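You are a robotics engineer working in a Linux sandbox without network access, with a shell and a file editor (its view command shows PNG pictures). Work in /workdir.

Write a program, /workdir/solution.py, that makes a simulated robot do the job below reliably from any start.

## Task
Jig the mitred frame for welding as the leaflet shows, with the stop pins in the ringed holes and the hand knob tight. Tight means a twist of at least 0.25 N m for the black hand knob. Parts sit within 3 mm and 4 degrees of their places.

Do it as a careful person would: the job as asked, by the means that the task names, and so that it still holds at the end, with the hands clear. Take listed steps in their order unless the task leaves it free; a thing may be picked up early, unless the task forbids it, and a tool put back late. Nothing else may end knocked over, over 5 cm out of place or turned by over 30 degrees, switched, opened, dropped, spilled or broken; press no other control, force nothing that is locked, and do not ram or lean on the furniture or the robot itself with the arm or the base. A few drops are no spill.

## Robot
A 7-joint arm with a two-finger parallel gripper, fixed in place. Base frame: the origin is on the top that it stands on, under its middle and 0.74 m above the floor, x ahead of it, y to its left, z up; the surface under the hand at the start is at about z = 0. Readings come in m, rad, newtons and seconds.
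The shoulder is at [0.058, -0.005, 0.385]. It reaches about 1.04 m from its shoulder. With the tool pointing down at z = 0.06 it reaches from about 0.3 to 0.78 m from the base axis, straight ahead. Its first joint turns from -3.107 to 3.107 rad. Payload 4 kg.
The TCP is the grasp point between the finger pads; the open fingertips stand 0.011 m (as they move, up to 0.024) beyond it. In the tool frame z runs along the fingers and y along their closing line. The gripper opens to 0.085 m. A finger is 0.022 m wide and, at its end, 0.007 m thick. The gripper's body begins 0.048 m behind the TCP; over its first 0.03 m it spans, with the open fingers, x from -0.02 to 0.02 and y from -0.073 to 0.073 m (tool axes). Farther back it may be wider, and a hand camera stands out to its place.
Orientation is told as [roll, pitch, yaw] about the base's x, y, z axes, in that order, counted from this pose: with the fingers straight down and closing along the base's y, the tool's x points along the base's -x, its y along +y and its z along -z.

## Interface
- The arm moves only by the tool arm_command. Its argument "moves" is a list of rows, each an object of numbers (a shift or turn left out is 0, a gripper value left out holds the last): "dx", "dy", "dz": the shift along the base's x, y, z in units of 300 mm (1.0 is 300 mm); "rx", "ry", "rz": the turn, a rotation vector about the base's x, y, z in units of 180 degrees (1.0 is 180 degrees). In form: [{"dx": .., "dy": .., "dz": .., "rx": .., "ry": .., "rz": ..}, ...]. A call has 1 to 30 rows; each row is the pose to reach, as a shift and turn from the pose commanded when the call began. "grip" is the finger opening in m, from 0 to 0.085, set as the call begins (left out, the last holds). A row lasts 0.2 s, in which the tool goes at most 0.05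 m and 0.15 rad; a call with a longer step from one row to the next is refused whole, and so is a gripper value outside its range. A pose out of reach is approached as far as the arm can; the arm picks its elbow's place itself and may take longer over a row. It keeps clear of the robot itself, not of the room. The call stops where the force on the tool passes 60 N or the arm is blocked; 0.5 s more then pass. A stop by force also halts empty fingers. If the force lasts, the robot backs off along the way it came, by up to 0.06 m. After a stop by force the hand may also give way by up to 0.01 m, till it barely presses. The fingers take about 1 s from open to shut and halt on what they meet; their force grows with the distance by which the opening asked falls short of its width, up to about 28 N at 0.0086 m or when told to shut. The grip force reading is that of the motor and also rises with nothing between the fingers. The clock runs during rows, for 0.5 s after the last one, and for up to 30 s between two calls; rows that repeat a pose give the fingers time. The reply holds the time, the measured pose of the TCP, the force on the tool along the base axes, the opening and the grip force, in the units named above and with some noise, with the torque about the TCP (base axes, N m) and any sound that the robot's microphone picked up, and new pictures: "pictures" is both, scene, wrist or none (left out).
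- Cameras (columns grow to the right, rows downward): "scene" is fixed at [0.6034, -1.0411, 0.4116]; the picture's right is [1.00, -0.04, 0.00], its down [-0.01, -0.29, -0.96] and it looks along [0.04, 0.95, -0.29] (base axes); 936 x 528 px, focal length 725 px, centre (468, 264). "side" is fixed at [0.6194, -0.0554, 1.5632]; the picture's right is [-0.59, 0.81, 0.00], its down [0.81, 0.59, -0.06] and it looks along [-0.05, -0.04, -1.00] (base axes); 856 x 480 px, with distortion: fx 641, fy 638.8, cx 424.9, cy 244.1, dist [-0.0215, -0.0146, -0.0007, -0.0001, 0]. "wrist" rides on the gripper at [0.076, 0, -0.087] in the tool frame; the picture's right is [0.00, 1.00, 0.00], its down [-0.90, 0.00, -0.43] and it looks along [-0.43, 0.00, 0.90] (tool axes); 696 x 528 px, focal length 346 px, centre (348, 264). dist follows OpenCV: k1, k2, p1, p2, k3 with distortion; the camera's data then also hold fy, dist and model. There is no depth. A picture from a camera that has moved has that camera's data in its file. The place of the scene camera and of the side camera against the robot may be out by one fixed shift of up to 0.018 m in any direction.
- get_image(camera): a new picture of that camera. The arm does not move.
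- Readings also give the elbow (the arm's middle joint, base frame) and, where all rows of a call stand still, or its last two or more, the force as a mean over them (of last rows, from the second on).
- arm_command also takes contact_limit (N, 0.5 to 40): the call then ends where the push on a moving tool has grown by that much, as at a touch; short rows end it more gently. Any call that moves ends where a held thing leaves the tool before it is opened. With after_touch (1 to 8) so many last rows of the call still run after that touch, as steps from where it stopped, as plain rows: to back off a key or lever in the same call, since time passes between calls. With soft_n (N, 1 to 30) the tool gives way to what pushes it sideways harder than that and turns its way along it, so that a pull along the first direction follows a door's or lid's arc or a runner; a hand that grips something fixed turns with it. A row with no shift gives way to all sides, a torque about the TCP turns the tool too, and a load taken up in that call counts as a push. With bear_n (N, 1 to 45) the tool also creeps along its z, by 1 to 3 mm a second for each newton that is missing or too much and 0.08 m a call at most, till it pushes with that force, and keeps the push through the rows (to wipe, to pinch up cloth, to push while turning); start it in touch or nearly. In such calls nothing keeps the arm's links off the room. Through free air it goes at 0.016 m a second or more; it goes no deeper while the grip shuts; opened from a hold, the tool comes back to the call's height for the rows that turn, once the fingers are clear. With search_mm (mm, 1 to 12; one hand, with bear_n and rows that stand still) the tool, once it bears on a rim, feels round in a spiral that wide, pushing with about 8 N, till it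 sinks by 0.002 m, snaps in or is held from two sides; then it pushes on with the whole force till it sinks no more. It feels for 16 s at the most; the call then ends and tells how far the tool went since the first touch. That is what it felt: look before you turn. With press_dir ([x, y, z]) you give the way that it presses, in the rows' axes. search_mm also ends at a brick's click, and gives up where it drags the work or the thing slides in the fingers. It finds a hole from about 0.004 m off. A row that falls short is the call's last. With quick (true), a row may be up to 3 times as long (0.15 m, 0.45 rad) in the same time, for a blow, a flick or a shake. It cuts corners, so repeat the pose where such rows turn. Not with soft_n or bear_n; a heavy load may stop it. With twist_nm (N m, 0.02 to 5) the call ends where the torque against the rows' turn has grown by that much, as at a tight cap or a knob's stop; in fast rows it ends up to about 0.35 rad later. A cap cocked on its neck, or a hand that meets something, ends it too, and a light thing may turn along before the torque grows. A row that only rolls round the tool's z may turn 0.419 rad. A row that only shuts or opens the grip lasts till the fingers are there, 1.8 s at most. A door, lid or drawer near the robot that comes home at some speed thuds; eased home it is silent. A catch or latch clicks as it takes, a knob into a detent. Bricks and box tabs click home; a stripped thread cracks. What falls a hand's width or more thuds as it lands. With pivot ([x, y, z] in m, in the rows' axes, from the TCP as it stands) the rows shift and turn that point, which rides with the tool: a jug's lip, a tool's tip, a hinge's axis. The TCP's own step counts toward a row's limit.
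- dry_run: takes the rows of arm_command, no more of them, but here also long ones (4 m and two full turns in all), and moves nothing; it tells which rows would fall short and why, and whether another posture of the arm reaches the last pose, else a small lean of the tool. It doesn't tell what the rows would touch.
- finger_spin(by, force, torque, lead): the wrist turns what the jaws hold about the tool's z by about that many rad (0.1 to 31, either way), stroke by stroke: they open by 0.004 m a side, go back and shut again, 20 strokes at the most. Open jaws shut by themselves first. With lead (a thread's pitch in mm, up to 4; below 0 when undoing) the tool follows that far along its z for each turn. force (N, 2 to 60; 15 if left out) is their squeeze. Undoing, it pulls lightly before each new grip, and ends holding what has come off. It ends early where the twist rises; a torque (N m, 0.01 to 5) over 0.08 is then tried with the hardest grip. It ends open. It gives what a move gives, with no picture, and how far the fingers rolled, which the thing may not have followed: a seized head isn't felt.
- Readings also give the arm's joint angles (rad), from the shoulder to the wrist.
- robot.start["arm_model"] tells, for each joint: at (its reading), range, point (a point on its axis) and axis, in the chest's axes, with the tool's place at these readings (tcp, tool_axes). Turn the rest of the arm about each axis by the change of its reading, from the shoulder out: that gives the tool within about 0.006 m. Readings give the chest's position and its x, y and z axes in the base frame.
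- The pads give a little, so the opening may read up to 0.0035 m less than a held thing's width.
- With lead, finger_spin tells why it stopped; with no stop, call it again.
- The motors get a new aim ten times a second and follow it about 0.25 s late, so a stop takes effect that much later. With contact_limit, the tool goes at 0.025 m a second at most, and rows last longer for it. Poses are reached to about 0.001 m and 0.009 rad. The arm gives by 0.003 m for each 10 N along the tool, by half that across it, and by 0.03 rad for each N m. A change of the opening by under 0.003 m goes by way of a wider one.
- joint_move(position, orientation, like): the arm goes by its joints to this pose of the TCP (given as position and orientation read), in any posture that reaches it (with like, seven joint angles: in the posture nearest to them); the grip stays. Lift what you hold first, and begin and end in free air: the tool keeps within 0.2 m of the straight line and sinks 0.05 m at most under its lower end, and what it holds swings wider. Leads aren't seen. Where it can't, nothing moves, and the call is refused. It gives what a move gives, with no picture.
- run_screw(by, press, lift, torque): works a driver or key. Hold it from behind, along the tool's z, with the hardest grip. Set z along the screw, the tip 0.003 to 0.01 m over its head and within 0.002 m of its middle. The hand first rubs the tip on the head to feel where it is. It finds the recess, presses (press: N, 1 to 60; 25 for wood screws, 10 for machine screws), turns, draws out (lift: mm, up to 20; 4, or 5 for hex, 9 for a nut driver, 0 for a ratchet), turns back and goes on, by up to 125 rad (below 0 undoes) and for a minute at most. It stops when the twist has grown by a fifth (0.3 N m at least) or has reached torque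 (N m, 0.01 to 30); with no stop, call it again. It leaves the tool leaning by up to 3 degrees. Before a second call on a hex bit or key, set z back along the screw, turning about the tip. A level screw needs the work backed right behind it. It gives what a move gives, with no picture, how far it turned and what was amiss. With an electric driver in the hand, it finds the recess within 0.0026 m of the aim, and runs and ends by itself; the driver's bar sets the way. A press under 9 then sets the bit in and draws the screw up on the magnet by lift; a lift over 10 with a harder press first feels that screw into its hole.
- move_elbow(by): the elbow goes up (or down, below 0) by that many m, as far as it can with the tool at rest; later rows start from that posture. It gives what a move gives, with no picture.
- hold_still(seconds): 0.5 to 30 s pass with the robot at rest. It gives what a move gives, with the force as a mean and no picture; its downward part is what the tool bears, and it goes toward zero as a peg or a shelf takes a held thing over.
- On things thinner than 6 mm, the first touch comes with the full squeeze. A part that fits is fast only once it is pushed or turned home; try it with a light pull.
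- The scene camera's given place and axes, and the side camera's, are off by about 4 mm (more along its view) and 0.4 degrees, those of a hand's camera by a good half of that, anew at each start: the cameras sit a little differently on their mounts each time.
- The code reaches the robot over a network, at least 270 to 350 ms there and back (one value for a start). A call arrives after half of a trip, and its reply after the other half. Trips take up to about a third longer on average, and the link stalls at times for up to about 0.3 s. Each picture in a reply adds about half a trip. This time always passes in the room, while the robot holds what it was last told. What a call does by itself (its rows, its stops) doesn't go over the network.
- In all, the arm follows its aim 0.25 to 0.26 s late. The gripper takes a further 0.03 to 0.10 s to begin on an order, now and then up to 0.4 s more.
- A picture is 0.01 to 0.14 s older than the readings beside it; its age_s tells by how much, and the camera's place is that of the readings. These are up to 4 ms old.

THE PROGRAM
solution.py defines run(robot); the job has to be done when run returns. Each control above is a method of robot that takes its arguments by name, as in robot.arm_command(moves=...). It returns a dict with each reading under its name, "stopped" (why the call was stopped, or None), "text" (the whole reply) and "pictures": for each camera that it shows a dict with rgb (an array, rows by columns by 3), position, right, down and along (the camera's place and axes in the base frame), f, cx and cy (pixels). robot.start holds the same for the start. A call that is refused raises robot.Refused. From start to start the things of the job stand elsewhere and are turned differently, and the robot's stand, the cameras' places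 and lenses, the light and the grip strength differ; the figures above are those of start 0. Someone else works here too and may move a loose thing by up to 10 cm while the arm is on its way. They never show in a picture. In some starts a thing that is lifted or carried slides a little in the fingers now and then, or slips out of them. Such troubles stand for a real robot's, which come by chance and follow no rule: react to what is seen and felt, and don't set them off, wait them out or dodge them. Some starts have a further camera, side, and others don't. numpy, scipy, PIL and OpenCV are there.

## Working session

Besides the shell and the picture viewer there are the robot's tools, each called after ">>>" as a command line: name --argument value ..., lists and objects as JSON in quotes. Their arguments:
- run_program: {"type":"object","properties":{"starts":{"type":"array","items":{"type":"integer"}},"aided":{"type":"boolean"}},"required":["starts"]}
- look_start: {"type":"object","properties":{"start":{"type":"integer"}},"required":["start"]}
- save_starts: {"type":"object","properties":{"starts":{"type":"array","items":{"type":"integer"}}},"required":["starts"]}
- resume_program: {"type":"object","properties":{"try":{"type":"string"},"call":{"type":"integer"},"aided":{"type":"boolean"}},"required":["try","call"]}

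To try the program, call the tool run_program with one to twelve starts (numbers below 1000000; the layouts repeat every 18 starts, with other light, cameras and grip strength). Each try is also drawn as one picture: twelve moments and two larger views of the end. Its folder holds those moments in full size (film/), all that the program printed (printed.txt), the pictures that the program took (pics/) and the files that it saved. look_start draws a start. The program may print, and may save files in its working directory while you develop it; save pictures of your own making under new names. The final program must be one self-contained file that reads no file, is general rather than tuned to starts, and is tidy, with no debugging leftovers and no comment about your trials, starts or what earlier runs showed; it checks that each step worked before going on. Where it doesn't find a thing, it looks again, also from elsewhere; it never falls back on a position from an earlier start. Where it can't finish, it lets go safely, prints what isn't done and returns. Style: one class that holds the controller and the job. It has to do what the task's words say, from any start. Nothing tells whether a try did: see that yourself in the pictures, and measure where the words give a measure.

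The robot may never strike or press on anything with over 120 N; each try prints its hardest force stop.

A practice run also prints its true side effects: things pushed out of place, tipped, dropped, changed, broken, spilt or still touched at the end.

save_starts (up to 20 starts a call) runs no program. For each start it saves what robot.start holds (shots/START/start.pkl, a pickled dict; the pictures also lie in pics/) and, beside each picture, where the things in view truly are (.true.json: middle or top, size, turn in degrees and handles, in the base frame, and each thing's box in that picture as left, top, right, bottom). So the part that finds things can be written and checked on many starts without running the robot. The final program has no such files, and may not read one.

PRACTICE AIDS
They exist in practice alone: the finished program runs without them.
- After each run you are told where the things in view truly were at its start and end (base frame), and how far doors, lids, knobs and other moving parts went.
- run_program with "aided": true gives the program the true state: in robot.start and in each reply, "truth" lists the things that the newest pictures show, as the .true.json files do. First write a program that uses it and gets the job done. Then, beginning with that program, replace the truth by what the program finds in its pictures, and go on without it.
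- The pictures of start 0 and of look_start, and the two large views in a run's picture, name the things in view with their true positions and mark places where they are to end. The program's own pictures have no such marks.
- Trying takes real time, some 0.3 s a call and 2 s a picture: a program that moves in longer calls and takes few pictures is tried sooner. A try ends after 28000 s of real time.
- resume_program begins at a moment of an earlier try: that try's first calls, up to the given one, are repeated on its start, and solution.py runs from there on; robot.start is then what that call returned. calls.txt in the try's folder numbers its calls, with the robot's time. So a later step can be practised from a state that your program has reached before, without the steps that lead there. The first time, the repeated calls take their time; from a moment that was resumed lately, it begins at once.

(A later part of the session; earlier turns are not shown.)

```bash
cd /workdir; cat src/e_move.py src/f_look.py
```

```text
    # ------------------------------------------------------------ moving

    def call(self, control, **arguments):
        """Use one of the robot's controls and keep its readings. Gives why it was stopped, if it was."""
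        try:
            self.reading = getattr(self.robot, control)(**arguments)
        except self.robot.Refused as refusal:
            raise Trouble(f'{control} was refused: {refusal}') from None
        stopped = self.reading['stopped']
        if self.held and ('left the tool' in (stopped or '') or not self.grips(self.held)):
            part, self.held = self.held, None
            part.pose, part.lost = self.pose @ self.hold, True
            raise Trouble(f'the {part.kind} slipped from the fingers')
        if control != 'move_elbow' and any(key.startswith('out of reach') for key in self.reading):
            raise Trouble('the arm fell short')
        return stopped

    def grips(self, part):
        return abs(self.reading['width'] - self.width) < HANDLING[part.kind].play

    def rows(self, poses):
        """The rows that lead through these poses; turns go on past half a circle without a jump."""
        steps = np.array([difference(self.pose, pose) for pose in poses])
        for last, step in zip(steps[:, 3:], steps[1:, 3:]):
            if np.linalg.norm(step - last) > np.pi:
                step -= 2 * np.pi * unit(step)
        return [dict(zip(('dx', 'dy', 'dz', 'rx', 'ry', 'rz'), row)) for row in (steps / np.repeat((0.3, np.pi), 3)).tolist()]

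    def follow(self, poses, **options):
        return self.call('arm_command', moves=self.rows(poses), **options)

    def line(self, target, stride=0.015, **options):
        """Go straight to a pose near by. Gives why the move was stopped, if it was."""
        step, count = difference(self.pose, target), min(1 + int(effort(self.pose, target) / stride), 29)
        return self.follow([moved(self.pose, step * min(i / count, 1)) for i in range(1, max(count, 2) + 1)], **options)

    def settle(self, target, tolerance=0.0007):
        """Trim away the arm's tracking error."""
        for gain in (1.0, 0.8, 0.7, 0.6, 0.6):
            error = difference(self.pose, target)
            if np.linalg.norm(error * (1, 1, 0.5, 0.06, 0.06, 0.08)) < tolerance:
                return
            self.line(moved(self.pose, gain * error))

    def creep(self, target):
        """Go to a pose by a way that should be free, and stop at any touch."""
        while True:
            share = min(1.0, 0.022 / max(effort(self.pose, target), 1e-6))
            if self.line(moved(self.pose, difference(self.pose, target) * share), contact_limit=6):
                return effort(self.pose, target) < 0.003
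            if share == 1.0:
                return True

    def open_to(self, opening):
        self.follow([self.pose] * 2, grip=opening)

    def moving_points(self, opening=None):
        """The skin of the hand and of what it holds, in the tool frame."""
        points = hand_skin(round(self.reading['width'] if opening is None else opening, 3))
        if self.held:
            points = np.r_[points, np.insert(apply(self.hold, MODELS[self.held.kind].skin), 3, 0, 1)]
        return points

    def room(self, poses, points, solids):
        """The least clearance of points that ride through these poses."""
        cloud = np.vstack([np.c_[apply(pose, points[:, :3]), points[:, 3]] for pose in poses])
        return clearance(cloud, solids, self.table)

    def route(self, target, points):
        """The polar corners of a free way to the target: up, round the robot, and down. None if there is none."""
        start, end, solids = polar(self.pose), polar(target), self.solids()
        tightest = min(self.room([self.pose], points, solids), self.room([target], points, solids))
        if effort(self.pose, target) < 0.02 and tightest > 0:
            return np.array([start, end])
        for extra, tucked in product((0, 0.02, 0.04, 0.07, 0.11, 0.16, 0.22, 0.28), range(3)):
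            stops = np.array([start, start, start, end, end, end])
            stops[1:5, 2] = max(start[2], end[2]) + extra
            if tucked:
                stops[2:4, 1], stops[2:4, 3:5] = np.clip(min(start[1], end[1]), 0.3, 0.36), 0
            if tucked > 1:
                stops[[1, 4], 1] = np.clip(stops[[1, 4], 1], 0.29, 0.69)
            legs = [leg(a, b, 0.016) for a, b in zip(stops, stops[1:])]
            if (np.isfinite(strain(np.array(sum(legs[1:], []))[::-1][:-4])).all()
                    and self.room(sum(legs[1:4], []), points, solids) > 0.012
                    and self.room(legs[0] + legs[4], points, solids) > min(0.008, tightest - 0.001)):
                return stops
        return None

    def sweep(self, stops, **options):
        """Drive through polar corners, easing into each."""
        stride, batch = (0.034 if self.held else 0.043), []
        for start, end in zip(stops, stops[1:]):
            pieces = np.linspace(start, end, 2 + len(leg(start, end, stride, True)) // 26)
            for poses in (leg(a, b, stride, True) for a, b in zip(pieces, pieces[1:]) if np.abs(a - b).max() > 1e-4):
                if len(batch) + len(poses) > 28:
                    self.drive(batch, **options)
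                    batch = []
                batch += poses
        self.drive(batch or [self.pose], **options)

    def drive(self, poses, **options):
        stopped = self.follow(poses + poses[-1:], **options)
        if stopped:
            raise Trouble(f'a free move was stopped: {stopped}')

    def travel(self, target, opening=None):
        stops = self.route(target, np.r_[self.moving_points(), self.moving_points(opening)] if opening else self.moving_points())
        if stops is None:
            raise Trouble('no free way was found')
        self.sweep(stops, **({} if opening is None else {'grip': opening}))

    def feasible(self, stops):
        """Whether the robot itself expects to get through these polar places."""
        poses = [pose for a, b in zip([polar(self.pose), *stops], stops) if np.abs(a - b).max() > 1e-4 for pose in leg(a, b, 0.12)]
        try:
            return not poses or 'would fall short' not in self.robot.dry_run(moves=self.rows(poses[:30]))
        except self.robot.Refused:
            return True

    def unwind(self, place):
        """Rise over everything and go by the joints to a high polar place, with the elbow up and the wrist unturned."""
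        rise = polar(self.pose)
        rise[2] = place[2]
        rise[1], rise[3:5] = np.clip(rise[1], 0.26, 0.6), rise[3:5] * (rise[3] > 0)
        self.line(shift(z=np.clip(0.2 - self.pose[2, 3], 0, 0.1)) @ self.pose, 0.03)
        with suppress(Trouble):
            self.sweep([polar(self.pose), rise], grip=0.0)
        pose = from_polar(*place)
        if self.call('joint_move', position=pose[:3, 3].tolist(), like=[float(place[0]), 0.1, 0, 1.9, 0, 1.1, 0],
                     orientation=Rotation.from_matrix((pose @ DOWN)[:3, :3]).as_euler('xyz').tolist()):
            raise Trouble('the arm could not unwind')

    def keep_posture(self):
        """Keep the elbow up and the wrist unturned, as the reach is reckoned for that."""
        if abs(np.prod(np.sin(self.reading['joint angles'][1:3]))) > 0.2:
            self.call('move_elbow', by=0.2)
        joints = self.reading['joint angles']
        if abs(joints[4]) > 1.9 or abs(joints[2]) > 1.6:
            self.unwind([np.clip(polar(self.pose)[0], -1.1, 1.1), 0.34, 0.375, 0, 0, 0])
    # ------------------------------------------------------------ looking

    def take_view(self):
        self.follow([self.pose], pictures='wrist')
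        picture = self.reading['pictures']['wrist']
        view = SimpleNamespace(rgb=picture['rgb'], hand=self.pose, f=picture['f'],
                               centre=np.array([picture['cx'], picture['cy']]), opening=self.reading['width'])
        if self.tint is not None:
            self.develop(view)
        return view

    def look_at(self, points, span, earlier=(), without=None, rolls=np.radians(np.arange(-135, 136, 45))):
        """Take a view of the points from that far, and from a side that the earlier views lack."""
        centre, solids, options = points.mean(0), self.solids(without), []
        leans = [(0, 0), (0.55, 0), (0.7, 0), (-0.55, 0)] + [0.33 * spin[:2, 0] for spin in spins(8)]
        for lean, roll in product(leans, rolls):
            eye = from_polar(heading(centre - SHOULDER), 0, 0, *lean, roll) @ self.mount
            ray = eye[:3, :3] @ unit(Z - 0.15 * Y)
            eye[:3, 3] = centre - span * ray
            tool = eye @ inverse(self.mount)
            if np.isfinite(strain(tool)):
                x, y, z = apply(inverse(eye), points).T
                hidden = (blocked(eye[:3, 3], points, solids + placed(tool, finger_solids(self.reading['width'])))
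                          | (np.abs(x) > 0.93 * z) | (np.abs(y) > 0.7 * z))
                alike = sum(np.exp((ray @ unit(centre - view.eye[:3, 3]) - 1) / 0.1) for view in earlier)
                travel = effort(self.pose, tool) + abs(polar(tool)[5] - polar(self.pose)[5]) / 6
                options.append((travel + 0.4 * strain(tool) + 1.5 * (1 + ray[2]) + 3 * hidden.mean() + 1.5 * alike, tool))
        for _, tool in sorted(options, key=lambda option: option[0])[:25]:
            if self.room([tool], self.moving_points(), self.solids()) > 0.02:
                stops = self.route(tool, self.moving_points())
                if stops is not None and self.feasible(stops):
                    self.sweep(stops)
                    return self.take_view()
        raise Trouble('no place to look from was found')

    def scan(self):
        """Take views all round the bench from above anything that stands on it, each time from other places."""
        side = 1 if self.pose[1, 3] > 0 else -1
        azimuths = np.radians((-48, -16, 16, 48) if self.scans % 2 else (-64, -32, 0, 32, 64))
        rings = ((0.42, 0.375, -0.15), (0.46, 0.375, 0.45)) if self.scans % 2 else ((0.305, 0.375, 0.0), (0.33, 0.35, 0.57))
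        places = [np.array([sense * side * azimuth, *ring[:2], ring[2], 0, 0])
                  for ring, sense in zip(rings, (-1, 1)) for azimuth in azimuths]
        self.scans += 1
        self.unwind(places[0])
        views = []
        for place in places:
            self.sweep([polar(self.pose), place])
            views.append(self.take_view())
        return views

    def survey(self):
        """Build the model of the bench."""
        self.parts, self.fixtures = [], {'stand': STAND}
        views = self.scan()
        self.tint = table_tint([view.rgb for view in views])
        for view in views:
            self.develop(view)
        self.find_plate(views)
        self.calibrate(views)
        self.find_leaflet(views)
        self.find_bench(views)
        rings = apply(self.plate, np.insert(RINGED_HOLES, 2, 0, 1))
        for roll in np.radians((120, 40, -40, -120)):
            views.append(self.look_at(rings, 0.29, rolls=[roll, 0.75 * roll]))
        self.calibrate(views)
        self.find_rack(views)
        self.seek(views)
        if not any(map(self.lacking, PARTS)):
            self.find_clutter(views)

    def forget(self, part):
        self.parts = [other for other in self.parts if other is not part]

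    def forget_missing(self, views):
        """Drop from the model the loose parts whose places the views show to be empty."""
        for part in self.parts:
            share, seen = self.support(views, part.kind, part.pose, part)
            if part.slot is None and share < 0.6 and seen > 0.5:
                self.forget(part)

    def inspect(self, part):
        """Look at a part's place from two sides and find anew what lies there.

        Gives the part as it was found, or None, and the views.
        """
        shape, views = MODELS[part.kind], []
        points = apply(part.pose, np.vstack(shape.hulls))
        if part.lost:
            points = np.r_[points[:, :2].mean(0), self.table + 0.03] + face(0.08, 0.08, 0)
        for _ in range(2):
            views.append(self.look_at(points, 0.3 if part.lost else 0.2 + 0.3 * np.ptp(shape.skin[:, 0]), views, part))
        self.forget(part)
        self.forget_missing(views)
        known = len(self.parts)
        self.seek(views, part.pose[:2, 3], [part])
        found = [other for other in self.parts[known:] if other.kind == part.kind]
        return min(found, key=lambda other: np.linalg.norm(other.pose[:3, 3] - part.pose[:3, 3]), default=None), views

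    def search(self):
        """Look all over the bench for the parts that are missing."""
        views = self.scan()
        self.forget_missing(views)
        self.seek(views)

    def see_held(self):
        """Measure whether the held part has slid or swung between the fingers."""
        kind, shape, pads = self.held.kind, MODELS[self.held.kind], shift(z=0.012)
        view, = self.sifted([self.take_view()], kind)
        hulls = [apply(inverse(pads) @ self.hold, hull) for hull in shape.hulls]
        best, merit = None, 0.4
        for slide, swing in product((0, 0.007, -0.007), np.radians((0, 12, -12, 28, -28))):
            start = self.pose @ pads @ shift(slide) @ turn(Y * swing)
            pose, share, _ = fit([view], hulls, shape.colour, start, IN_HAND, 0.005, (), self.pose[:3, :3])
            share *= self.support([view], kind, pose @ inverse(pads) @ self.hold)[0]
            if share > merit:
                best, merit = inverse(self.pose) @ pose, share + 0.1
        self.noted2(best, merit)
        if best is not None and np.any(np.abs(difference(pads, best)[[0, 2, 4]]) > (0.0015, 0.002, 0.05)):
            self.hold = best @ inverse(pads) @ self.hold

    def noted2(self, *a):
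        pass
```

```bash
cd /workdir; sed -n 1,250p src/g_job.py
```

```text
    # ------------------------------------------------------------ handling

    def fits(self, tool, opening, solids, ways):
        """Whether the open hand has room at a pose and on the given ways out of it."""
        points = hand_skin(round(opening, 3))
        return (self.room([tool], points, solids) > 0.0015
                and self.room([shift(*(way * back)) @ tool for way in ways for back in (0.012, 0.026, 0.04, STAND_OFF)],
                              points, solids) > 0.0015)

    def way_out(self, kind, pose, tool, width, solids):
        """The least level shift after which a gripped part can be lifted, as from under the plate's rim."""
        own, hand = np.insert(apply(inverse(tool) @ pose, MODELS[kind].skin), 3, 0, 1), hand_skin(width)
        beside = [solid for solid in solids if self.room([tool], own, [solid]) > -0.004]
        needed = min(self.room([tool], own, beside), 0.002) - 0.001
        for step in [np.zeros(3)] + [length * spin[:3, 0] for length in (0.005, 0.012, 0.022, 0.035) for spin in spins(12)]:
            slide = [shift(*(step * share)) @ tool for share in (0.3, 0.65, 1)]
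            lift = [shift(z=z) @ slide[-1] for z in np.arange(0.007, 0.06, 0.007)]
            if (self.room(lift, own, beside) > needed + 0.0025 and self.room(slide, own, beside) > needed
                    and self.room(slide + lift, hand, solids) > 0.001):
                return step
        return None

    def targets(self, part, goals, costs=0.0):
        """How awkward each grip is at the best of a part's goals, and the best goal at which a grip has room."""
        how, solids = HANDLING[part.kind], self.solids(part)
        places = np.reshape(goals, (-1, 1, 4, 4)) @ how.tools
        costs = strain(places) + np.reshape(costs, (-1, 1))
        if part.kind == 'knob' and any(map(self.on_stud, goals)):
            costs[places[..., 2, 2] > -0.999] = np.inf

        @lru_cache(maxsize=None)
        def goal_for(grip):
            for index in ranked(costs[:, grip])[:60]:
                tool = places[index, grip]
                if self.fits(tool, how.widths[grip] + RELEASE, solids, (Z, -tool[:3, 2])):
                    return goals[index]

        return SimpleNamespace(costs=costs.min(0, initial=np.inf), goal_for=goal_for)

    def plans(self, part, pose, targets):
        """Yield, easiest first, the grips that suit both a part at this pose and one of its targets."""
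        how, solids, stuck = HANDLING[part.kind], self.solids(part), 0
        starts = pose @ how.turns
        tools = starts[:, None] @ how.tools
        costs = strain(tools) + how.costs + targets.costs
        for failure in self.failures:
            costs += 0.6 * np.exp(-np.sum(((tools - failure)[..., :3, :] * (2, 2, 2, 40)) ** 2, (-1, -2)))
        for start, grip in zip(*np.unravel_index(ranked(costs), costs.shape)):
            tool, width = tools[start, grip], how.widths[grip]
            before, opening = tool @ shift(z=-STAND_OFF), width + 2 * how.gaps[grip]
            if (self.fits(tool, opening, solids, [-tool[:3, 2]]) and np.isfinite(strain(before))
                    and self.room([tool], hand_skin(width), solids) > 0.0012 and targets.goal_for(grip) is not None):
                slide = self.way_out(part.kind, pose, tool, width, solids)
                if slide is not None:
                    yield SimpleNamespace(start=starts[start], tool=tool, before=before, width=width, opening=opening,
                                          slide=slide, goal=targets.goal_for(grip), cost=costs[start, grip])
                stuck += slide is None
                if stuck > 25:
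                    return

    def plan(self, part, targets):
        """The easiest grip on a part that the robot itself expects to get through with, or None."""
        for plan in islice(self.plans(part, part.pose, targets), 25):
            place = plan.goal @ inverse(plan.start) @ plan.tool
            if self.feasible(polar(np.array([plan.before, plan.tool, shift(z=0.08) @ plan.tool, shift(z=0.06) @ place, place]))):
                return plan
        return None

    def confirm(self, part, views):
        """Look once more from close by, as the part may have been moved meanwhile."""
        view = self.take_view()
        pose = self.measure(self.sifted(views + [view], part.kind, part), part.kind, part.pose, self.solids(part), 0.004)[0]
        share, seen = self.support([view], part.kind, part.pose, part)
        if share < 0.75 and seen > 0.2 or np.linalg.norm((pose - part.pose)[:3, 3]) > 0.006:
            raise Trouble(f'the {part.kind} is no longer where it was')
        part.pose = pose

    def reach_for(self, part, views, targets):
        """Put the open fingers round a part so that it can be taken to one of its targets. Gives the plan, or None."""
        plan = self.plan(part, targets)
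        if plan is None:
            return None
        self.travel(plan.before, plan.opening)
        self.confirm(part, views)
        plan = self.plan(part, targets)
        if plan is None:
            return None
        self.failures.append(plan.tool)
        if effort(self.pose, plan.before) > 0.004 or abs(self.reading['width'] - plan.opening) > 0.002:
            self.travel(plan.before, plan.opening)
        self.settle(plan.before, (plan.opening - plan.width) / 6)
        self.engaged = True
        if not self.creep(plan.tool):
            raise Trouble(f'the fingers met something on the way to the {part.kind}')
        self.settle(plan.tool)
        self.hold, self.width = inverse(plan.tool) @ plan.start, plan.width
        self.hold[[0, 2], 3] = (inverse(self.pose) @ plan.start)[[0, 2], 3]
        return plan

    def take_hold(self, part):
        self.follow([self.pose], grip=0.0)
        if not self.grips(part):
            raise Trouble(f'the fingers did not close on the {part.kind}')
        self.failures.pop()
        self.held, part.slot = part, None

    def pick(self, part, views, targets):
        """Grip and lift a part so that it can be taken to one of its targets. Gives that goal, or None if no grip suits."""
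        plan = self.reach_for(part, views, targets)
        if plan is None:
            return None
        self.take_hold(part)
        if plan.slide.any():
            self.creep(shift(*plan.slide) @ shift(z=0.001) @ self.pose)
        if not self.creep(shift(z=0.021) @ self.pose):
            raise Trouble(f'the {part.kind} caught on something')
        self.line(shift(z=0.04) @ self.pose)
        return plan.goal

    def put(self, goal, way_in):
        """Bring the held part down on a goal by touch."""
        kind = self.held.kind
        sag = 0.008 if kind in TUBES else 0.0035

        def tool_at(outward, up):
            return shift(z=up) @ goal @ shift(y=outward) @ inverse(self.hold)

        def standing_proud():
            return (self.pose @ self.hold)[2, 3] - goal[2, 3]

        self.travel(tool_at(*way_in[0]))
        for _ in range(3 if kind in SEEN_IN_HAND else 1):
            if kind in SEEN_IN_HAND:
                self.see_held()
            self.settle(tool_at(*way_in[0]), 0.0015)
            if all(self.creep(tool_at(*offsets)) for offsets in way_in[1:]):
                self.settle(tool_at(*way_in[-1]), 0.0005)
                self.line(shift(z=-way_in[-1][1] - 0.007) @ self.pose, contact_limit=7)
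            if standing_proud() > sag and kind not in TUBES:
                self.follow([self.pose] * 4, bear_n=10, search_mm=4, press_dir=[0, 0, -1])
            if standing_proud() < sag:
                return
            self.line(shift(z=way_in[0][1] - standing_proud()) @ self.pose)
        raise Trouble(f'the {kind} would not go down')

    def nudge(self, part, views, goal):
        """Slide a tube that lies almost in its slot the rest of the way. Gives whether it could be gripped."""
        if self.reach_for(part, views, self.targets(part, [goal])) is None:
            return False
        self.nudges += 1
        self.take_hold(part)
        self.settle(goal @ shift(y=-0.0003, z=0.0005) @ inverse(self.hold), 0.0004)
        return True

    def let_go(self):
        """Open the fingers on a part that is down."""
        part, self.held = self.held, None
        part.pose = self.pose @ self.hold
        self.open_to(self.reading['width'] + RELEASE)

    def back_off(self):
        self.engaged = False
        self.creep(self.pose @ shift(z=-0.02))
        self.line(self.pose @ shift(z=0.02 - STAND_OFF))

    def free_spots(self, part):
        """Poses near by in which a part would rest with room all round, and how awkward its way on from each is."""
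        how, solids, own = HANDLING[part.kind], self.solids(part), np.insert(MODELS[part.kind].skin, 3, 0, 1)
        grid = np.insert(lattice(self.bench.min(0), self.bench.max(0), 0.05), 2, self.table + 0.03, -1).reshape(-1, 3)
        radius, away = (np.hypot(*(grid - place)[:, :2].T) for place in (SHOULDER, part.pose[:3, 3]))
        usable = (inset(self.bench, grid) > 0.1) & (abs(radius - 0.47) < 0.15) & (distance(grid, solids) > 0.07) & (away > 0.08)
        slots, spots, costs = self.targets(part, self.goals(part.kind)), [], []
        for place in grid[ranked(np.where(usable, away, np.inf))]:
            for spin, rest in product(spins(12), how.rests):
                spot = shift(*place[:2], self.table) @ spin @ rest
                if clearance(np.c_[apply(spot, own[:, :3]), own[:, 3]], solids, -1, 0.04) > 0.035:
                    onward = next(self.plans(part, spot, slots), None)
                    spots.append(spot)
                    costs.append(onward.cost if onward else 5.0)
            if len(spots) > 50 * len(how.rests):
                break
        turns = how.turns[::6] if len(how.rests) > 1 else how.turns[:1]
        return [spot @ spin for spot in spots for spin in turns], np.repeat(costs, len(turns))

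    def set_down(self, goal):
        self.put(goal, SET_DOWN)
        self.let_go()
        self.back_off()

    def hardship(self, part, pose):
        """Roughly how hard a part would be to grip at a pose, for want of reach or of room."""
        how, radius = HANDLING[part.kind], np.hypot(*(pose[:3, 3] - SHOULDER)[:2])
        plain = np.flatnonzero((how.widths == how.widths[0]) & (how.gaps == how.gaps[0]))[::2]
        tools = (pose @ how.turns[::3])[:, None] @ how.tools[plain]
        costs = strain(tools) + how.costs[plain]
        tools, costs = tools[np.isfinite(costs)], costs[np.isfinite(costs)]
        if len(costs):
            room = rough_room(tools, how.widths[0] + 2 * how.gaps[0], self.solids(part), self.table - 0.005)
            costs += 200 * np.maximum(0.005 - room, 0)
        return np.min(costs, initial=4.0) + 6 * max(radius - 0.72, 0.22 - radius, 0)

    def shoves(self, part):
        """Level pushes, best first, as (point pushed, direction, length, the part's likely pose after it).

        A bar is pushed lengthwise, or else near an end, where it swings round rather than rolls over.
        """
        shape, solids, options = MODELS[part.kind], self.solids(part), []
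        own, size = np.insert(shape.skin + 0.001 * part.pose[2, :3], 3, 0, 1), np.ptp(shape.skin[:, 0])
        needed = min(self.room([part.pose], own, solids), 0.004) - 0.0015
        lengthwise = turn(Z * heading(part.pose[:3, 2 if part.kind == 'pin' else 0]))
        levers = {0: (0.99, 1), size / 2 - 0.035: (0, 0.3), 0.035 - size / 2: (0, 0.3)} if size > 0.1 else {0: (0, 1)}
        for spin, lever in product(spins(24), levers):
            way, pose, ends = (lengthwise @ spin)[:3, 0], part.pose, []
            if levers[lever][0] <= abs(spin[0, 0]) <= levers[lever][1]:
                for length in np.arange(0.01, 0.175 if size > 0.1 else 0.085, 0.01):
                    arm = lever * unit(pose[:3, 0] * (1, 1, 0))
                    swing = np.cross(arm, 0.01 * way) / (lever ** 2 + (0.36 * size) ** 2)
                    pose = moved(pose, np.r_[0.01 * way - np.cross(swing, arm), swing])
                    if (abs(way @ unit(arm)) > 0.6 or inset(self.bench, pose[:3, 3]) < 0.06
                            or self.room([pose], own, solids) < needed):
                        break
                    ends.append((apply(part.pose, lever * X), way, length, pose))
            ends = [(3 * end[2] + self.hardship(part, end[3]), *end) for end in ends[2::2]]
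            options += sorted(ends, key=lambda end: end[0])[:2]
        return [option[1:] for option in sorted(options, key=lambda option: option[0])]

    def pusher(self, part, point, way, length):
        """The tool poses between which the shut fingers make a push, from just clear of the part on. None if none will do."""
        shape, hand, solids = MODELS[part.kind], hand_skin(0.0), self.solids(part)
        heights, body, backs = apply(part.pose, shape.skin)[:, 2], placed(part.pose, shape.solids), np.arange(0.2, 0, -0.003)
        behind = point - way * backs[np.argmax(distance(point - np.outer(backs, way), body) < 0.012)]
        tools = turn(Z * heading(point - SHOULDER)) @ STANCES
        tips = face(0.011, 0.007, fingertip(0)) @ tools[:, :3, :3].transpose(0, 2, 1)
        tools[:, :3, 3] = np.c_[behind[:2] - tips.mean(1)[:, :2], heights.min() + 0.006 - tips[..., 2].min(1)]
        askew = 1 - np.abs(unit(tools[:, :2, :2].transpose(0, 2, 1)) @ way[:2]).max(1)
        tools = tools[ranked(strain(tools) + strain(shift(*(length * way)) @ tools) + 2 * askew)]
        for gone in (0, length / 2, length - 0.01):
            tools = tools[rough_room(shift(*(gone * way)) @ tools, 0.0, solids, self.table) > 0.001] if len(tools) else tools
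        for tool in tools[:60]:
            low = apply(tool, hand[:, :3])
            low = low[low[:, 2] < heights.max() + 0.005] - (backs[:, None, None] - 0.01) * way
            back = backs[np.argmax(distance(low, body).min(1) < 0.005) - 1] - 0.01
            path = [shift(*(way * gone)) @ tool for gone in np.linspace(-back, length + 0.006 - back, 12)]
            path = [shift(z=z) @ path[0] for z in (STAND_OFF, 0.035, 0.017)] + path
            if (np.isfinite(strain(np.array(path))).all() and self.room(path, hand, solids) > 0.001
                    and self.feasible(polar(np.array(path)[[0, 3, -1]]))):
                return path[3], path[-1]
        return None

    def shove(self, part, views):
```

```bash
cd /workdir; sed -n 250,500p src/g_job.py; cat hooks.py; cat x_tubes.py; cat tmp/t9.py
```

```text
    def shove(self, part, views):
        """Push a part that can't be gripped to where it can be, with the side of the shut fingers."""
        for point, way, length, after in self.shoves(part):
            ends = self.pusher(part, point, way, length)
            if ends:
                break
        else:
            raise Trouble(f'the {part.kind} can be neither gripped nor pushed')
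        self.travel(shift(z=STAND_OFF) @ ends[0], 0.0)
        self.confirm(part, views)
        self.settle(shift(z=STAND_OFF) @ ends[0])
        if self.creep(ends[0]):
            self.line(ends[1], contact_limit=14)
            self.line(shift(*(-0.006 * way)) @ self.pose)
            part.pose = after
        self.line(shift(z=STAND_OFF) @ self.pose)

    def roll_over(self, part, views):
        """Tip a tube onto its next face, with the shut fingertips on its edge. Gives whether there was room for it."""
        own, solids = np.insert(MODELS[part.kind].skin + 0.002 * part.pose[2, :3], 3, 0, 1), self.solids(part)
        for side, spin in product((1, -1), spins(2)):
            way, top = side * unit(np.cross(Z, part.pose[:3, 0])), part.pose[:3, 3] + (0.0125 + fingertip(0)) * Z
            tool = shift(*(top + 0.0125 * way)) @ turn(Z * heading(part.pose[:3, 0])) @ spin @ DOWN
            path = np.array([shift(*(way * gone + Z * up)) @ tool for gone, up in ((0, 0.03), (0, 0), (0.033, -0.015))])
            if (abs(part.pose[2, 0]) < 0.03 and strain(path).max() < 0.6 and self.room(path, hand_skin(0.0), solids) > 0.004
                    and self.room([shift(*(0.035 * way)) @ part.pose], own, solids) > 0.001):
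                self.travel(path[0], 0.0)
                self.confirm(part, views)
                self.settle(path[0])
                if self.line(shift(z=-0.037) @ self.pose, contact_limit=4):
                    self.line(shift(*(0.033 * way)) @ self.pose, 0.001, bear_n=6, press_dir=[0, 0, -1])
                    part.pose = shift(*(0.014 * way)) @ part.pose
                self.line(shift(z=STAND_OFF) @ self.pose)
                return True
        return False

    # ------------------------------------------------------------ the job

    def slot_pose(self, kind, slot):
        return self.plate @ HANDLING[kind].slots[slot]

    def open_slots(self, kind):
        taken = [part.slot for part in self.parts if part.kind == kind]
        return [slot for slot in range(MODELS[kind].count) if slot not in taken]

    def goals(self, kind):
        return [self.slot_pose(kind, slot) @ spin for slot in self.open_slots(kind) for spin in HANDLING[kind].slot_turns]

    def leeway(self, kind):
        """How far a part may sit from its slot: tubes start with a close bound, which eases with each nudge."""
        return np.minimum(HANDLING[kind].leeway * 1.1 ** self.nudges, np.maximum(HANDLING[kind].leeway, 0.002))

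    def slot_of(self, kind, pose):
        """The open slot in which a part at this pose sits, or None. The knob counts only once it was felt to be tight."""
        for slot in self.open_slots(kind) if kind != 'knob' else ():
            error = inverse(self.slot_pose(kind, slot)) @ pose
            aligned = error[2, 2] if kind == 'pin' else abs(error[1, 1]) if kind == 'bridge' else error[1, 1]
            if np.all(np.abs(error[:3, 3]) < self.leeway(kind)) and aligned > 0.9985:
                return slot
        return None

    def loose(self):
        return [part for part in self.parts if part.slot is None]

    def fetch(self, kind):
        """Take one more part of a kind to its place, or make it easier to take."""
        loose = [part for part in self.loose() if part.kind == kind]
        if not loose:
            return self.search()
        chosen = min(loose, key=lambda part: (part.put_off, part.pose[2, 3] < self.plate[2, 3], part.pose[2, 2] > 0.9,
                                              np.linalg.norm((part.pose - self.pose)[:3, 3])))
        part, views = self.inspect(chosen)
        if part is None or part.slot is not None:
            return
        if kind == 'knob' and self.on_stud(part.pose):
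            if self.reach_for(part, views, self.targets(part, [part.pose])) is None:
                raise Trouble('the knob is out of reach')
            return self.tighten(part)
        if kind in TUBES and self.on_its_side(part, views):
            return self.roll_over(part, views) or self.make_room(part, views)
        goal = min(self.goals(kind), key=lambda goal: effort(part.pose, goal))
        if not (kind in TUBES and effort(part.pose, goal) < 0.012 and self.nudge(part, views, goal)):
            goal = self.pick(part, views, self.targets(part, self.goals(kind)))
            if goal is None:
                part.put_off = True
                if chosen.put_off or len(loose) == 1:
                    self.make_room(part, views)
                return
            self.put(goal, HANDLING[kind].way_in)
        self.let_go()
        if kind == 'knob':
            return self.tighten(part)
        self.back_off()
        part.pose, part.slot = goal, self.slot_of(kind, goal)
        if kind != 'pin':
            self.check(part)

    def move_aside(self, part, views):
        """Bring a part to where it can be gripped as its slot needs. Gives whether a grip was found."""
        goal = self.pick(part, views, self.targets(part, *self.free_spots(part)))
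        if goal is not None:
            self.set_down(goal)
        return goal is not None

    def within_grasp(self, part, gone, built=()):
        """Whether a part could be taken, if these parts were gone and those solids were there."""
        parts, self.parts = self.parts, [other for other in self.parts if not any(other is one for one in gone)]
        self.fixtures['built'] = list(built)
        plan = (self.plan(part, self.targets(part, self.goals(part.kind)))
                or self.plan(part, self.targets(part, *self.free_spots(part))))
        self.parts = parts
        del self.fixtures['built']
        return plan is not None

    def make_room(self, part, views):
        """Move a part that can't be taken to its slot, or else the loose part that is in the way."""
        if self.move_aside(part, views):
            return
        for other in self.loose():
            if (other is not part and distance(part.pose[:3, 3], placed(other.pose, MODELS[other.kind].solids)) < 0.11
                    and self.within_grasp(other, []) and self.within_grasp(part, [other])):
                other, views = self.inspect(other)
                return other and self.move_aside(other, views)
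        self.shove(part, views)

    def lay_out(self):
        """Move aside what the finished frame would wall in."""
        built = [solid for kind in PARTS[:3] for goal in map(self.plate.dot, HANDLING[kind].slots)
                 for solid in placed(goal, MODELS[kind].solids)]
        for part in [part for part in self.parts if part.kind in PARTS[3:]]:
            others = [other for other in self.parts if other is not part]
            if not self.within_grasp(part, others, built) and self.within_grasp(part, others):
                part, views = self.inspect(part)
                if part:
                    self.make_room(part, views)

    def check(self, part):
        """Look closely at a fitted part, and count it as loose unless it sits in its slot."""
        shape = MODELS[part.kind]
        views = [self.look_at(apply(part.pose, np.vstack(shape.hulls)), 0.17 + 0.25 * np.ptp(shape.skin[:, 0]), (), part)]
        part.pose, share, _ = self.measure_flat(self.sifted(views, part.kind, part), part.kind, part.pose, self.solids(part))
        part.share = share
        part.slot = None
        if share > 0.5:
            part.slot = self.slot_of(part.kind, part.pose)

    def verify(self):
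        """Look over all that is fitted, and look closely at whatever seems not to sit in its slot."""
        views = []
        for _ in range(2):
            views.append(self.look_at(apply(self.plate, face(0.15, 0.1, 0.02)), 0.27, views))
        for part in [part for part in self.parts if part.slot is not None]:
            pose, share, seen = self.measure_flat(self.sifted(views, part.kind, part), part.kind, part.pose, self.solids(part))
            off = np.abs(apply(inverse(self.slot_pose(part.kind, part.slot)), pose[:3, 3]))
            self.noted(part, pose, share, off, self.support(views, part.kind, pose, part))
            slack = 1.3 if self.open_slots('bridge') else 2.2
            if seen > 0.15 and (share < 0.4 or np.any(off > np.maximum(slack * HANDLING[part.kind].leeway, 1.2 * self.leeway(part.kind)))):
                self.inspect(part)

    def noted(self, *a):
        pass

    def on_stud(self, pose):
        place = apply(inverse(self.plate), pose[:3, 3])
        return np.hypot(*place[:2]) < 0.004 and place[2] > KNOB_HOME - 0.006

    def tighten(self, knob):
        """Run the knob, which stands between the open fingers, down the stud until it is tight."""
        for _ in range(6):
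            stopped = self.call('finger_spin', by=25, force=20, torque=0.5, lead=1.25)
            if stopped:
                break
        knob.pose = self.pose @ self.hold
        self.back_off()
        if 'twist' not in (stopped or '') or abs(knob.pose[2, 3] - self.plate[2, 3] - KNOB_HOME) > 0.005:
            raise Trouble('the knob did not come tight')
        knob.pose, knob.slot = self.plate @ shift(z=KNOB_HOME), 0

    def recover(self):
        """Get the hand empty and clear, and find what was dropped."""
        if self.held:
            self.line(shift(z=0.03) @ self.pose, contact_limit=10)
            if self.held.kind in SEEN_IN_HAND:
                self.see_held()
            self.held.pose = self.pose @ self.hold
            spots, costs = self.free_spots(self.held)
            tools = np.array(spots) @ inverse(self.hold)
            tight = [not self.fits(tool, self.width + RELEASE, self.solids(), [Z]) for tool in tools]
            self.set_down(spots[np.argmin(costs + strain(tools) + 10 * np.array(tight))])
        elif self.engaged and self.reading['finger_force'] > 5:
            self.open_to(min(self.reading['width'] + RELEASE, 0.085))
        if self.engaged:
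            self.back_off()
        for part in [part for part in self.parts if part.lost]:
            self.inspect(part)
        self.keep_posture()

    def attempt(self, step, *arguments):
        """Carry out a step, anew after any trouble."""
        for _ in range(TRIES):
            try:
                self.recover()
                return step(*arguments)
            except Trouble as trouble:
                print(f'{trouble}; trying again')
        raise Trouble('a step kept going wrong')

    def do_job(self):
        self.attempt(self.survey)
        self.attempt(self.lay_out)
        kind = PARTS[0]
        for _ in range(STEPS):
            if not self.open_slots('knob'):
                return
            if self.open_slots(kind):
                self.attempt(self.fetch, kind)
            else:
                self.attempt(self.verify)
                kind = next(filter(self.open_slots, PARTS))
        raise Trouble('too many steps were needed')

    def withdraw(self):
        """Leave the hand empty and well above the bench."""
        with suppress(Trouble):
            self.recover()
        with suppress(Trouble):
            if self.held:
                self.line(shift(z=-0.25) @ self.pose, contact_limit=5)
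                self.let_go()
            self.creep(shift(z=0.03) @ self.pose)
            self.line(shift(z=max(0.25 - self.pose[2, 3], 0)) @ self.pose, 0.03)

    def run(self):
        try:
            self.do_job()
        except Trouble as trouble:
            print(f'Giving up: {trouble}.')
        self.withdraw()
        undone = [f'{len(self.open_slots(kind))} {kind}' for kind in PARTS if self.open_slots(kind)]
        print(f'Not fitted: {", ".join(undone)}.' if undone else 'The frame is jigged and the knob is tight.')


def run(robot):
    FrameJigger(robot).run()


# ======== development hooks (not part of the final program)
import pickle as _pk, time as _tm, copy as _cp, traceback as _tb
np.set_printoptions(suppress=True, linewidth=250, precision=1)
_f = open('dev.txt', 'w', buffering=1)
_S = SimpleNamespace(n=0, calls=0, truth=[], t0=_tm.time())
def _say(J, *a): print(f"[{J.reading['time_s']:6.1f} c{_S.calls} v{_S.n}]", *a, file=_f)
def _mm(v): return '(' + ','.join(f'{x * 1000:.1f}' for x in v) + ')'
def _vs(J, kind, pose):
    T = [t for t in _S.truth if kind in t['name'].split()]
    if not T: return ''
    t = min(T, key=lambda t: np.linalg.norm(t['centre'] - pose[:3, 3]))
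    return (f"err{_mm((pose[:3, 3] - t['centre']) @ (pose[:3, :3] if kind in TUBES else np.eye(3)))} tilt {np.degrees(np.arccos(np.clip(pose[2, 2], -1, 1))):.0f}/{t['tilt']}"
            + (f" dyaw {(np.degrees(heading(pose[:3, 0])) - t['yaw'] + 90) % 180 - 90:.1f}" if kind in ('long', 'short', 'bridge') else ''))
class _Robot:
    def __init__(s, r): s._r, s.start, s.Refused = r, r.start, r.Refused
    def __getattr__(s, n):
        def g(**kw):
            _S.calls += 1
            r = getattr(s._r, n)(**kw)
            if r.get('pictures') and 'truth' in r: _S.truth = r['truth']
            if n == 'dry_run' and 'would fall short' in r: print('      dry:', r['would fall short'][:170], file=_f)
            elif n != 'dry_run' and (r['stopped'] or any(k.startswith('out of') for k in r)):
                print(f'      c{_S.calls} {n}', {k: v for k, v in kw.items() if k != 'moves'}, str(r['stopped'] or [r[k] for k in r if k.startswith('out of')])[:90], 'F', r['contact_force'], 'w', r['width'], file=_f)
            return r
        return g
def _hook(name, after, before=None):
    f = getattr(FrameJigger, name)
    def g(J, *a, **k):
        b = before(J, *a, **k) if before else None
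        r = f(J, *a, **k)
        after(J, r, b, *a, **k)
        return r
    setattr(FrameJigger, name, g)
def _view(J, v, b):
    _S.n += 1
    st = {k: x for k, x in vars(J).items() if k not in ('robot', 'reading')}
    with open('views.pkl', 'ab') as f:
        _pk.dump((_S.n, _S.calls, {k: getattr(v, k) for k in ('hand', 'f', 'centre', 'opening')}, cv2.imencode('.png', v.rgb)[1] if False else None, st, _S.truth,
                  {k: x for k, x in J.reading.items() if k not in ('pictures', 'truth', 'text')}), f)
_hook('take_view', _view)
_hook('survey', lambda J, r, b: _say(J, 'survey', len(J.parts), 'plate', _mm(J.plate[:3, 3]), f'{np.degrees(heading(J.plate[:3, 0])):.2f}', 'mount', J.mount[:3, 3] * 1000, list(J.fixtures), [(p.kind, round(float(p.share), 2)) for p in J.parts if p.share < 0.6], 'lacks', [k for k in PARTS if J.lacking(k)]))
_hook('inspect', lambda J, r, b, p: _say(J, 'inspect', p.kind, _mm(p.pose[:3, 3]), 'NOT FOUND' if r[0] is None else f'moved{_mm((r[0].pose - p.pose)[:3, 3])} q{r[0].share:.2f} ' + _vs(J, p.kind, r[0].pose), 'known', len(J.parts)))
_hook('plan', lambda J, r, b, p, g: _say(J, ' plan', p.kind, 'None' if r is None else f'lean{np.degrees(np.arccos(-r.tool[2, 2].clip(-1, 1))):.0f} roll{np.degrees(polar(r.tool)[5]):.0f} grip{_mm((inverse(r.start) @ r.tool)[:3, 3])} open{r.opening * 1000:.0f} slide{np.linalg.norm(r.slide) * 1000:.0f} goal{_mm(apply(inverse(J.plate), r.goal[:3, 3]))}', _vs(J, p.kind, p.pose)))
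_hook('pick', lambda J, r, b, *a, **k: r is not None and _say(J, ' picked w', J.reading['width'], 'T', J.reading['ft_torque']))
_hook('see_held', lambda J, r, b: _say(J, ' held', _S.held, 'kept' if np.allclose(b, J.hold) else 'UPDATED', _vs(J, J.held.kind, J.pose @ J.hold)), lambda J: J.hold.copy())
_hook('let_go', lambda J, r, b: _say(J, ' let go', _mm(apply(inverse(J.plate), b.pose[:3, 3]))), lambda J: J.held)
_hook('check', lambda J, r, b, p: _say(J, ' check', p.kind, 'OK' if p.slot is not None else 'BAD', _mm((inverse(b) @ p.pose)[:3, 3]), f'q{p.share:.2f}', _vs(J, p.kind, p.pose)), lambda J, p: p.pose.copy())
_hook('noted', lambda J, r, b, p, pose, q, off, s: (0 < q < 0.55 or p.kind in TUBES and len(J.open_slots('short')) + len(J.open_slots('bridge')) == 1) and _say(J, ' verify', p.kind, f'q{q:.2f} off{_mm(off)} s{s[0]:.2f}', _vs(J, p.kind, pose)))
_hook('noted2', lambda J, r, b, p, q: setattr(_S, 'held', 'none' if p is None else f'saw{_mm(difference(shift(z=0.012), p)[[0, 2]])} {np.degrees(difference(shift(z=0.012), p)[4]):.1f}deg q{q - 0.1:.2f}'))
_hook('noted3', lambda J, r, b, m: np.mean(np.abs(m) < 0.0015) < 0.6 and _say(J, ' mitres', len(m), np.mean(np.abs(m) < 0.0015).round(2)))
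_hook('roll_over', lambda J, r, b, p, v: _say(J, ' rolled', r))
_hook('verify', lambda J, r, b: _say(J, 'verified', [len(J.open_slots(k)) for k in PARTS]))
_hook('search', lambda J, r, b: _say(J, 'searched; lacks', [k for k in PARTS if J.lacking(k)]))
_hook('unwind', lambda J, r, b, p: _say(J, ' unwound', b), lambda J, p: J.reading['joint angles'])
class _Abort(Exception): pass
_LIMIT = SimpleNamespace(troubles=6, time=2000, seen=0)
def _guard(J):
    if _LIMIT.seen > _LIMIT.troubles or J.reading['time_s'] > _LIMIT.time: raise _Abort('dev abort')
    with open('steps.pkl', 'ab') as f:
        _pk.dump((_S.calls, J.reading['time_s'], {k: x for k, x in vars(J).items() if k not in ('robot', 'reading')}), f)
_hook('recover', lambda J, r, b: None, _guard)
_hook('shove', lambda J, r, b, p, v: _say(J, ' shoved', p.kind, _mm((p.pose - b)[:3, 3]), 'lean', polar(J.pose)[3:] * 57.3), lambda J, p, v: p.pose.copy())
_hook('tighten', lambda J, r, b, p: _say(J, ' tightened', _mm(apply(inverse(J.plate), p.pose[:3, 3])), J.reading['stopped']))
_init = Trouble.__init__
def _trouble(self, *a):
    _LIMIT.seen += 1; _init(self, *a); print('   TROUBLE', *a, f'c{_S.calls}', file=_f)
Trouble.__init__ = _trouble
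_run = run
def run(robot):
    try: _run(_Robot(robot))
    except Exception:
        print(_tb.format_exc(), file=_f); print('EXC', _tb.format_exc().splitlines()[-1])
    print('real', round(_tm.time() - _S.t0), 'cpu', round(_tm.process_time()), 'calls', _S.calls, 'views', _S.n, file=_f)
def _job(J):
    J.attempt(J.survey)
    kind = 'short' if J.plate[0, 3] > 0.42 else 'long'
    part = min([p for p in J.loose() if p.kind == kind], key=lambda p: np.linalg.norm(p.pose[:2, 3] - (0.45, -0.3)))
    part, views = J.inspect(part)
    J.move_aside(part, views)
    FrameJigger.confirm = lambda J, *a: J.take_view()
    for _ in range(4):
        part, views = J.inspect(part)
        keep = part.pose.copy()
        _say(J, 'rolled', J.roll_over(part, views), J.reading['position'], _mm((part.pose - keep)[:3, 3]))
        part.pose[:3, :3] = keep[:3, :3]
    J.inspect(part)
    # drop the knob a few times while it travels
    for height, lean in ((0.06, 0), (0.1, 0.15), (0.07, 0.3), (0.12, 0.0)):
        part = [p for p in J.parts if p.kind == 'knob'][0]
        part, views = J.inspect(part)
        if part is None or part.pose[2, 2] < 0.9 or part.pose[2, 3] < 0.01: break
        J.pick(part, views, J.targets(part, *J.free_spots(part)))
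        J.travel(from_polar(-0.75, 0.42, 0.035 + height, lean, 0, 0))
        J.held = None; J.engaged = False
        part.pose = shift(*(J.pose @ J.hold)[:2, 3], 0.014)
        J.line(shift(x=0.1) @ J.pose, 0.03, grip=0.06)
        part.lost = True
        _say(J, 'dropped', height, lean)
    J.take_view()
    J.inspect([p for p in J.parts if p.kind == 'knob'][0])
FrameJigger.do_job = _job
from vw import *
G=dv.load(); globals().update(G)
cv2.setNumThreads(1)
ims=[]
for a in sys.argv[1:]:
    r,ns=a.split(':'); S=stream(r); ns=list(map(int,ns.split(',')))
    J=state(G,S[ns[-1]-1]); V=[view(G,r,S[i-1],J) for i in ns]; J.parts=[p for p in J.parts if p.kind!='knob']; J.held=None
    t=[t for t in S[ns[-1]-1][5] if 'knob' in t['name']][0]; L=[]
    m0=FrameJigger.measure
    def m(J,views,kind,pose,*a):
        o=m0(J,views,kind,pose,*a)
        if kind=='knob': L.append((o[1],J.support(V,kind,o[0]),o[0]))
        return o
    FrameJigger.measure=m; t0=time.time() if 0 else 0
    import time; t0=time.time(); J.seek(V,np.array(t['centre'][:2])+0.03); FrameJigger.measure=m0
    k=[p for p in J.parts if p.kind=='knob']
    f=lambda p:f"tilt{np.degrees(np.arccos(p[2,2].clip(-1,1))):.0f} dir{np.degrees(heading(p[:3,2])):.0f} err{((p[:3,3]-t['centre'])*1000).round(1)}"
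    print(a,'true tilt',t['tilt'],t['yaw'],t['centre'][2],'->',k and f(k[0].pose)+f' q{k[0].share:.2f}',len(L),f'{time.time()-t0:.0f}s'); seen=set()
    for q,s,p in sorted(L,key=lambda l:-l[0]*l[1][0]):
        if round(p[2,2],1) not in seen: seen.add(round(p[2,2],1)); print(f'      q{q:.2f} s{s[0]:.2f} seen{s[1]:.1f}',f(p))
    ims+=[draw(G,v,[(MODELS['knob'].hulls+MODELS['hub'].hulls,p.pose,(0,0,255)) for p in k],3,(np.array(t['centre']),38,38))[:228,:228] for v in V[:2]]
ims=[cv2.copyMakeBorder(i,0,228-i.shape[0],0,228-i.shape[1],0) for i in ims]
while len(ims)%6: ims.append(0*ims[0])
cv2.imwrite('o.png',np.vstack([np.hstack(ims[i:i+6]) for i in range(0,len(ims),6)]))
```

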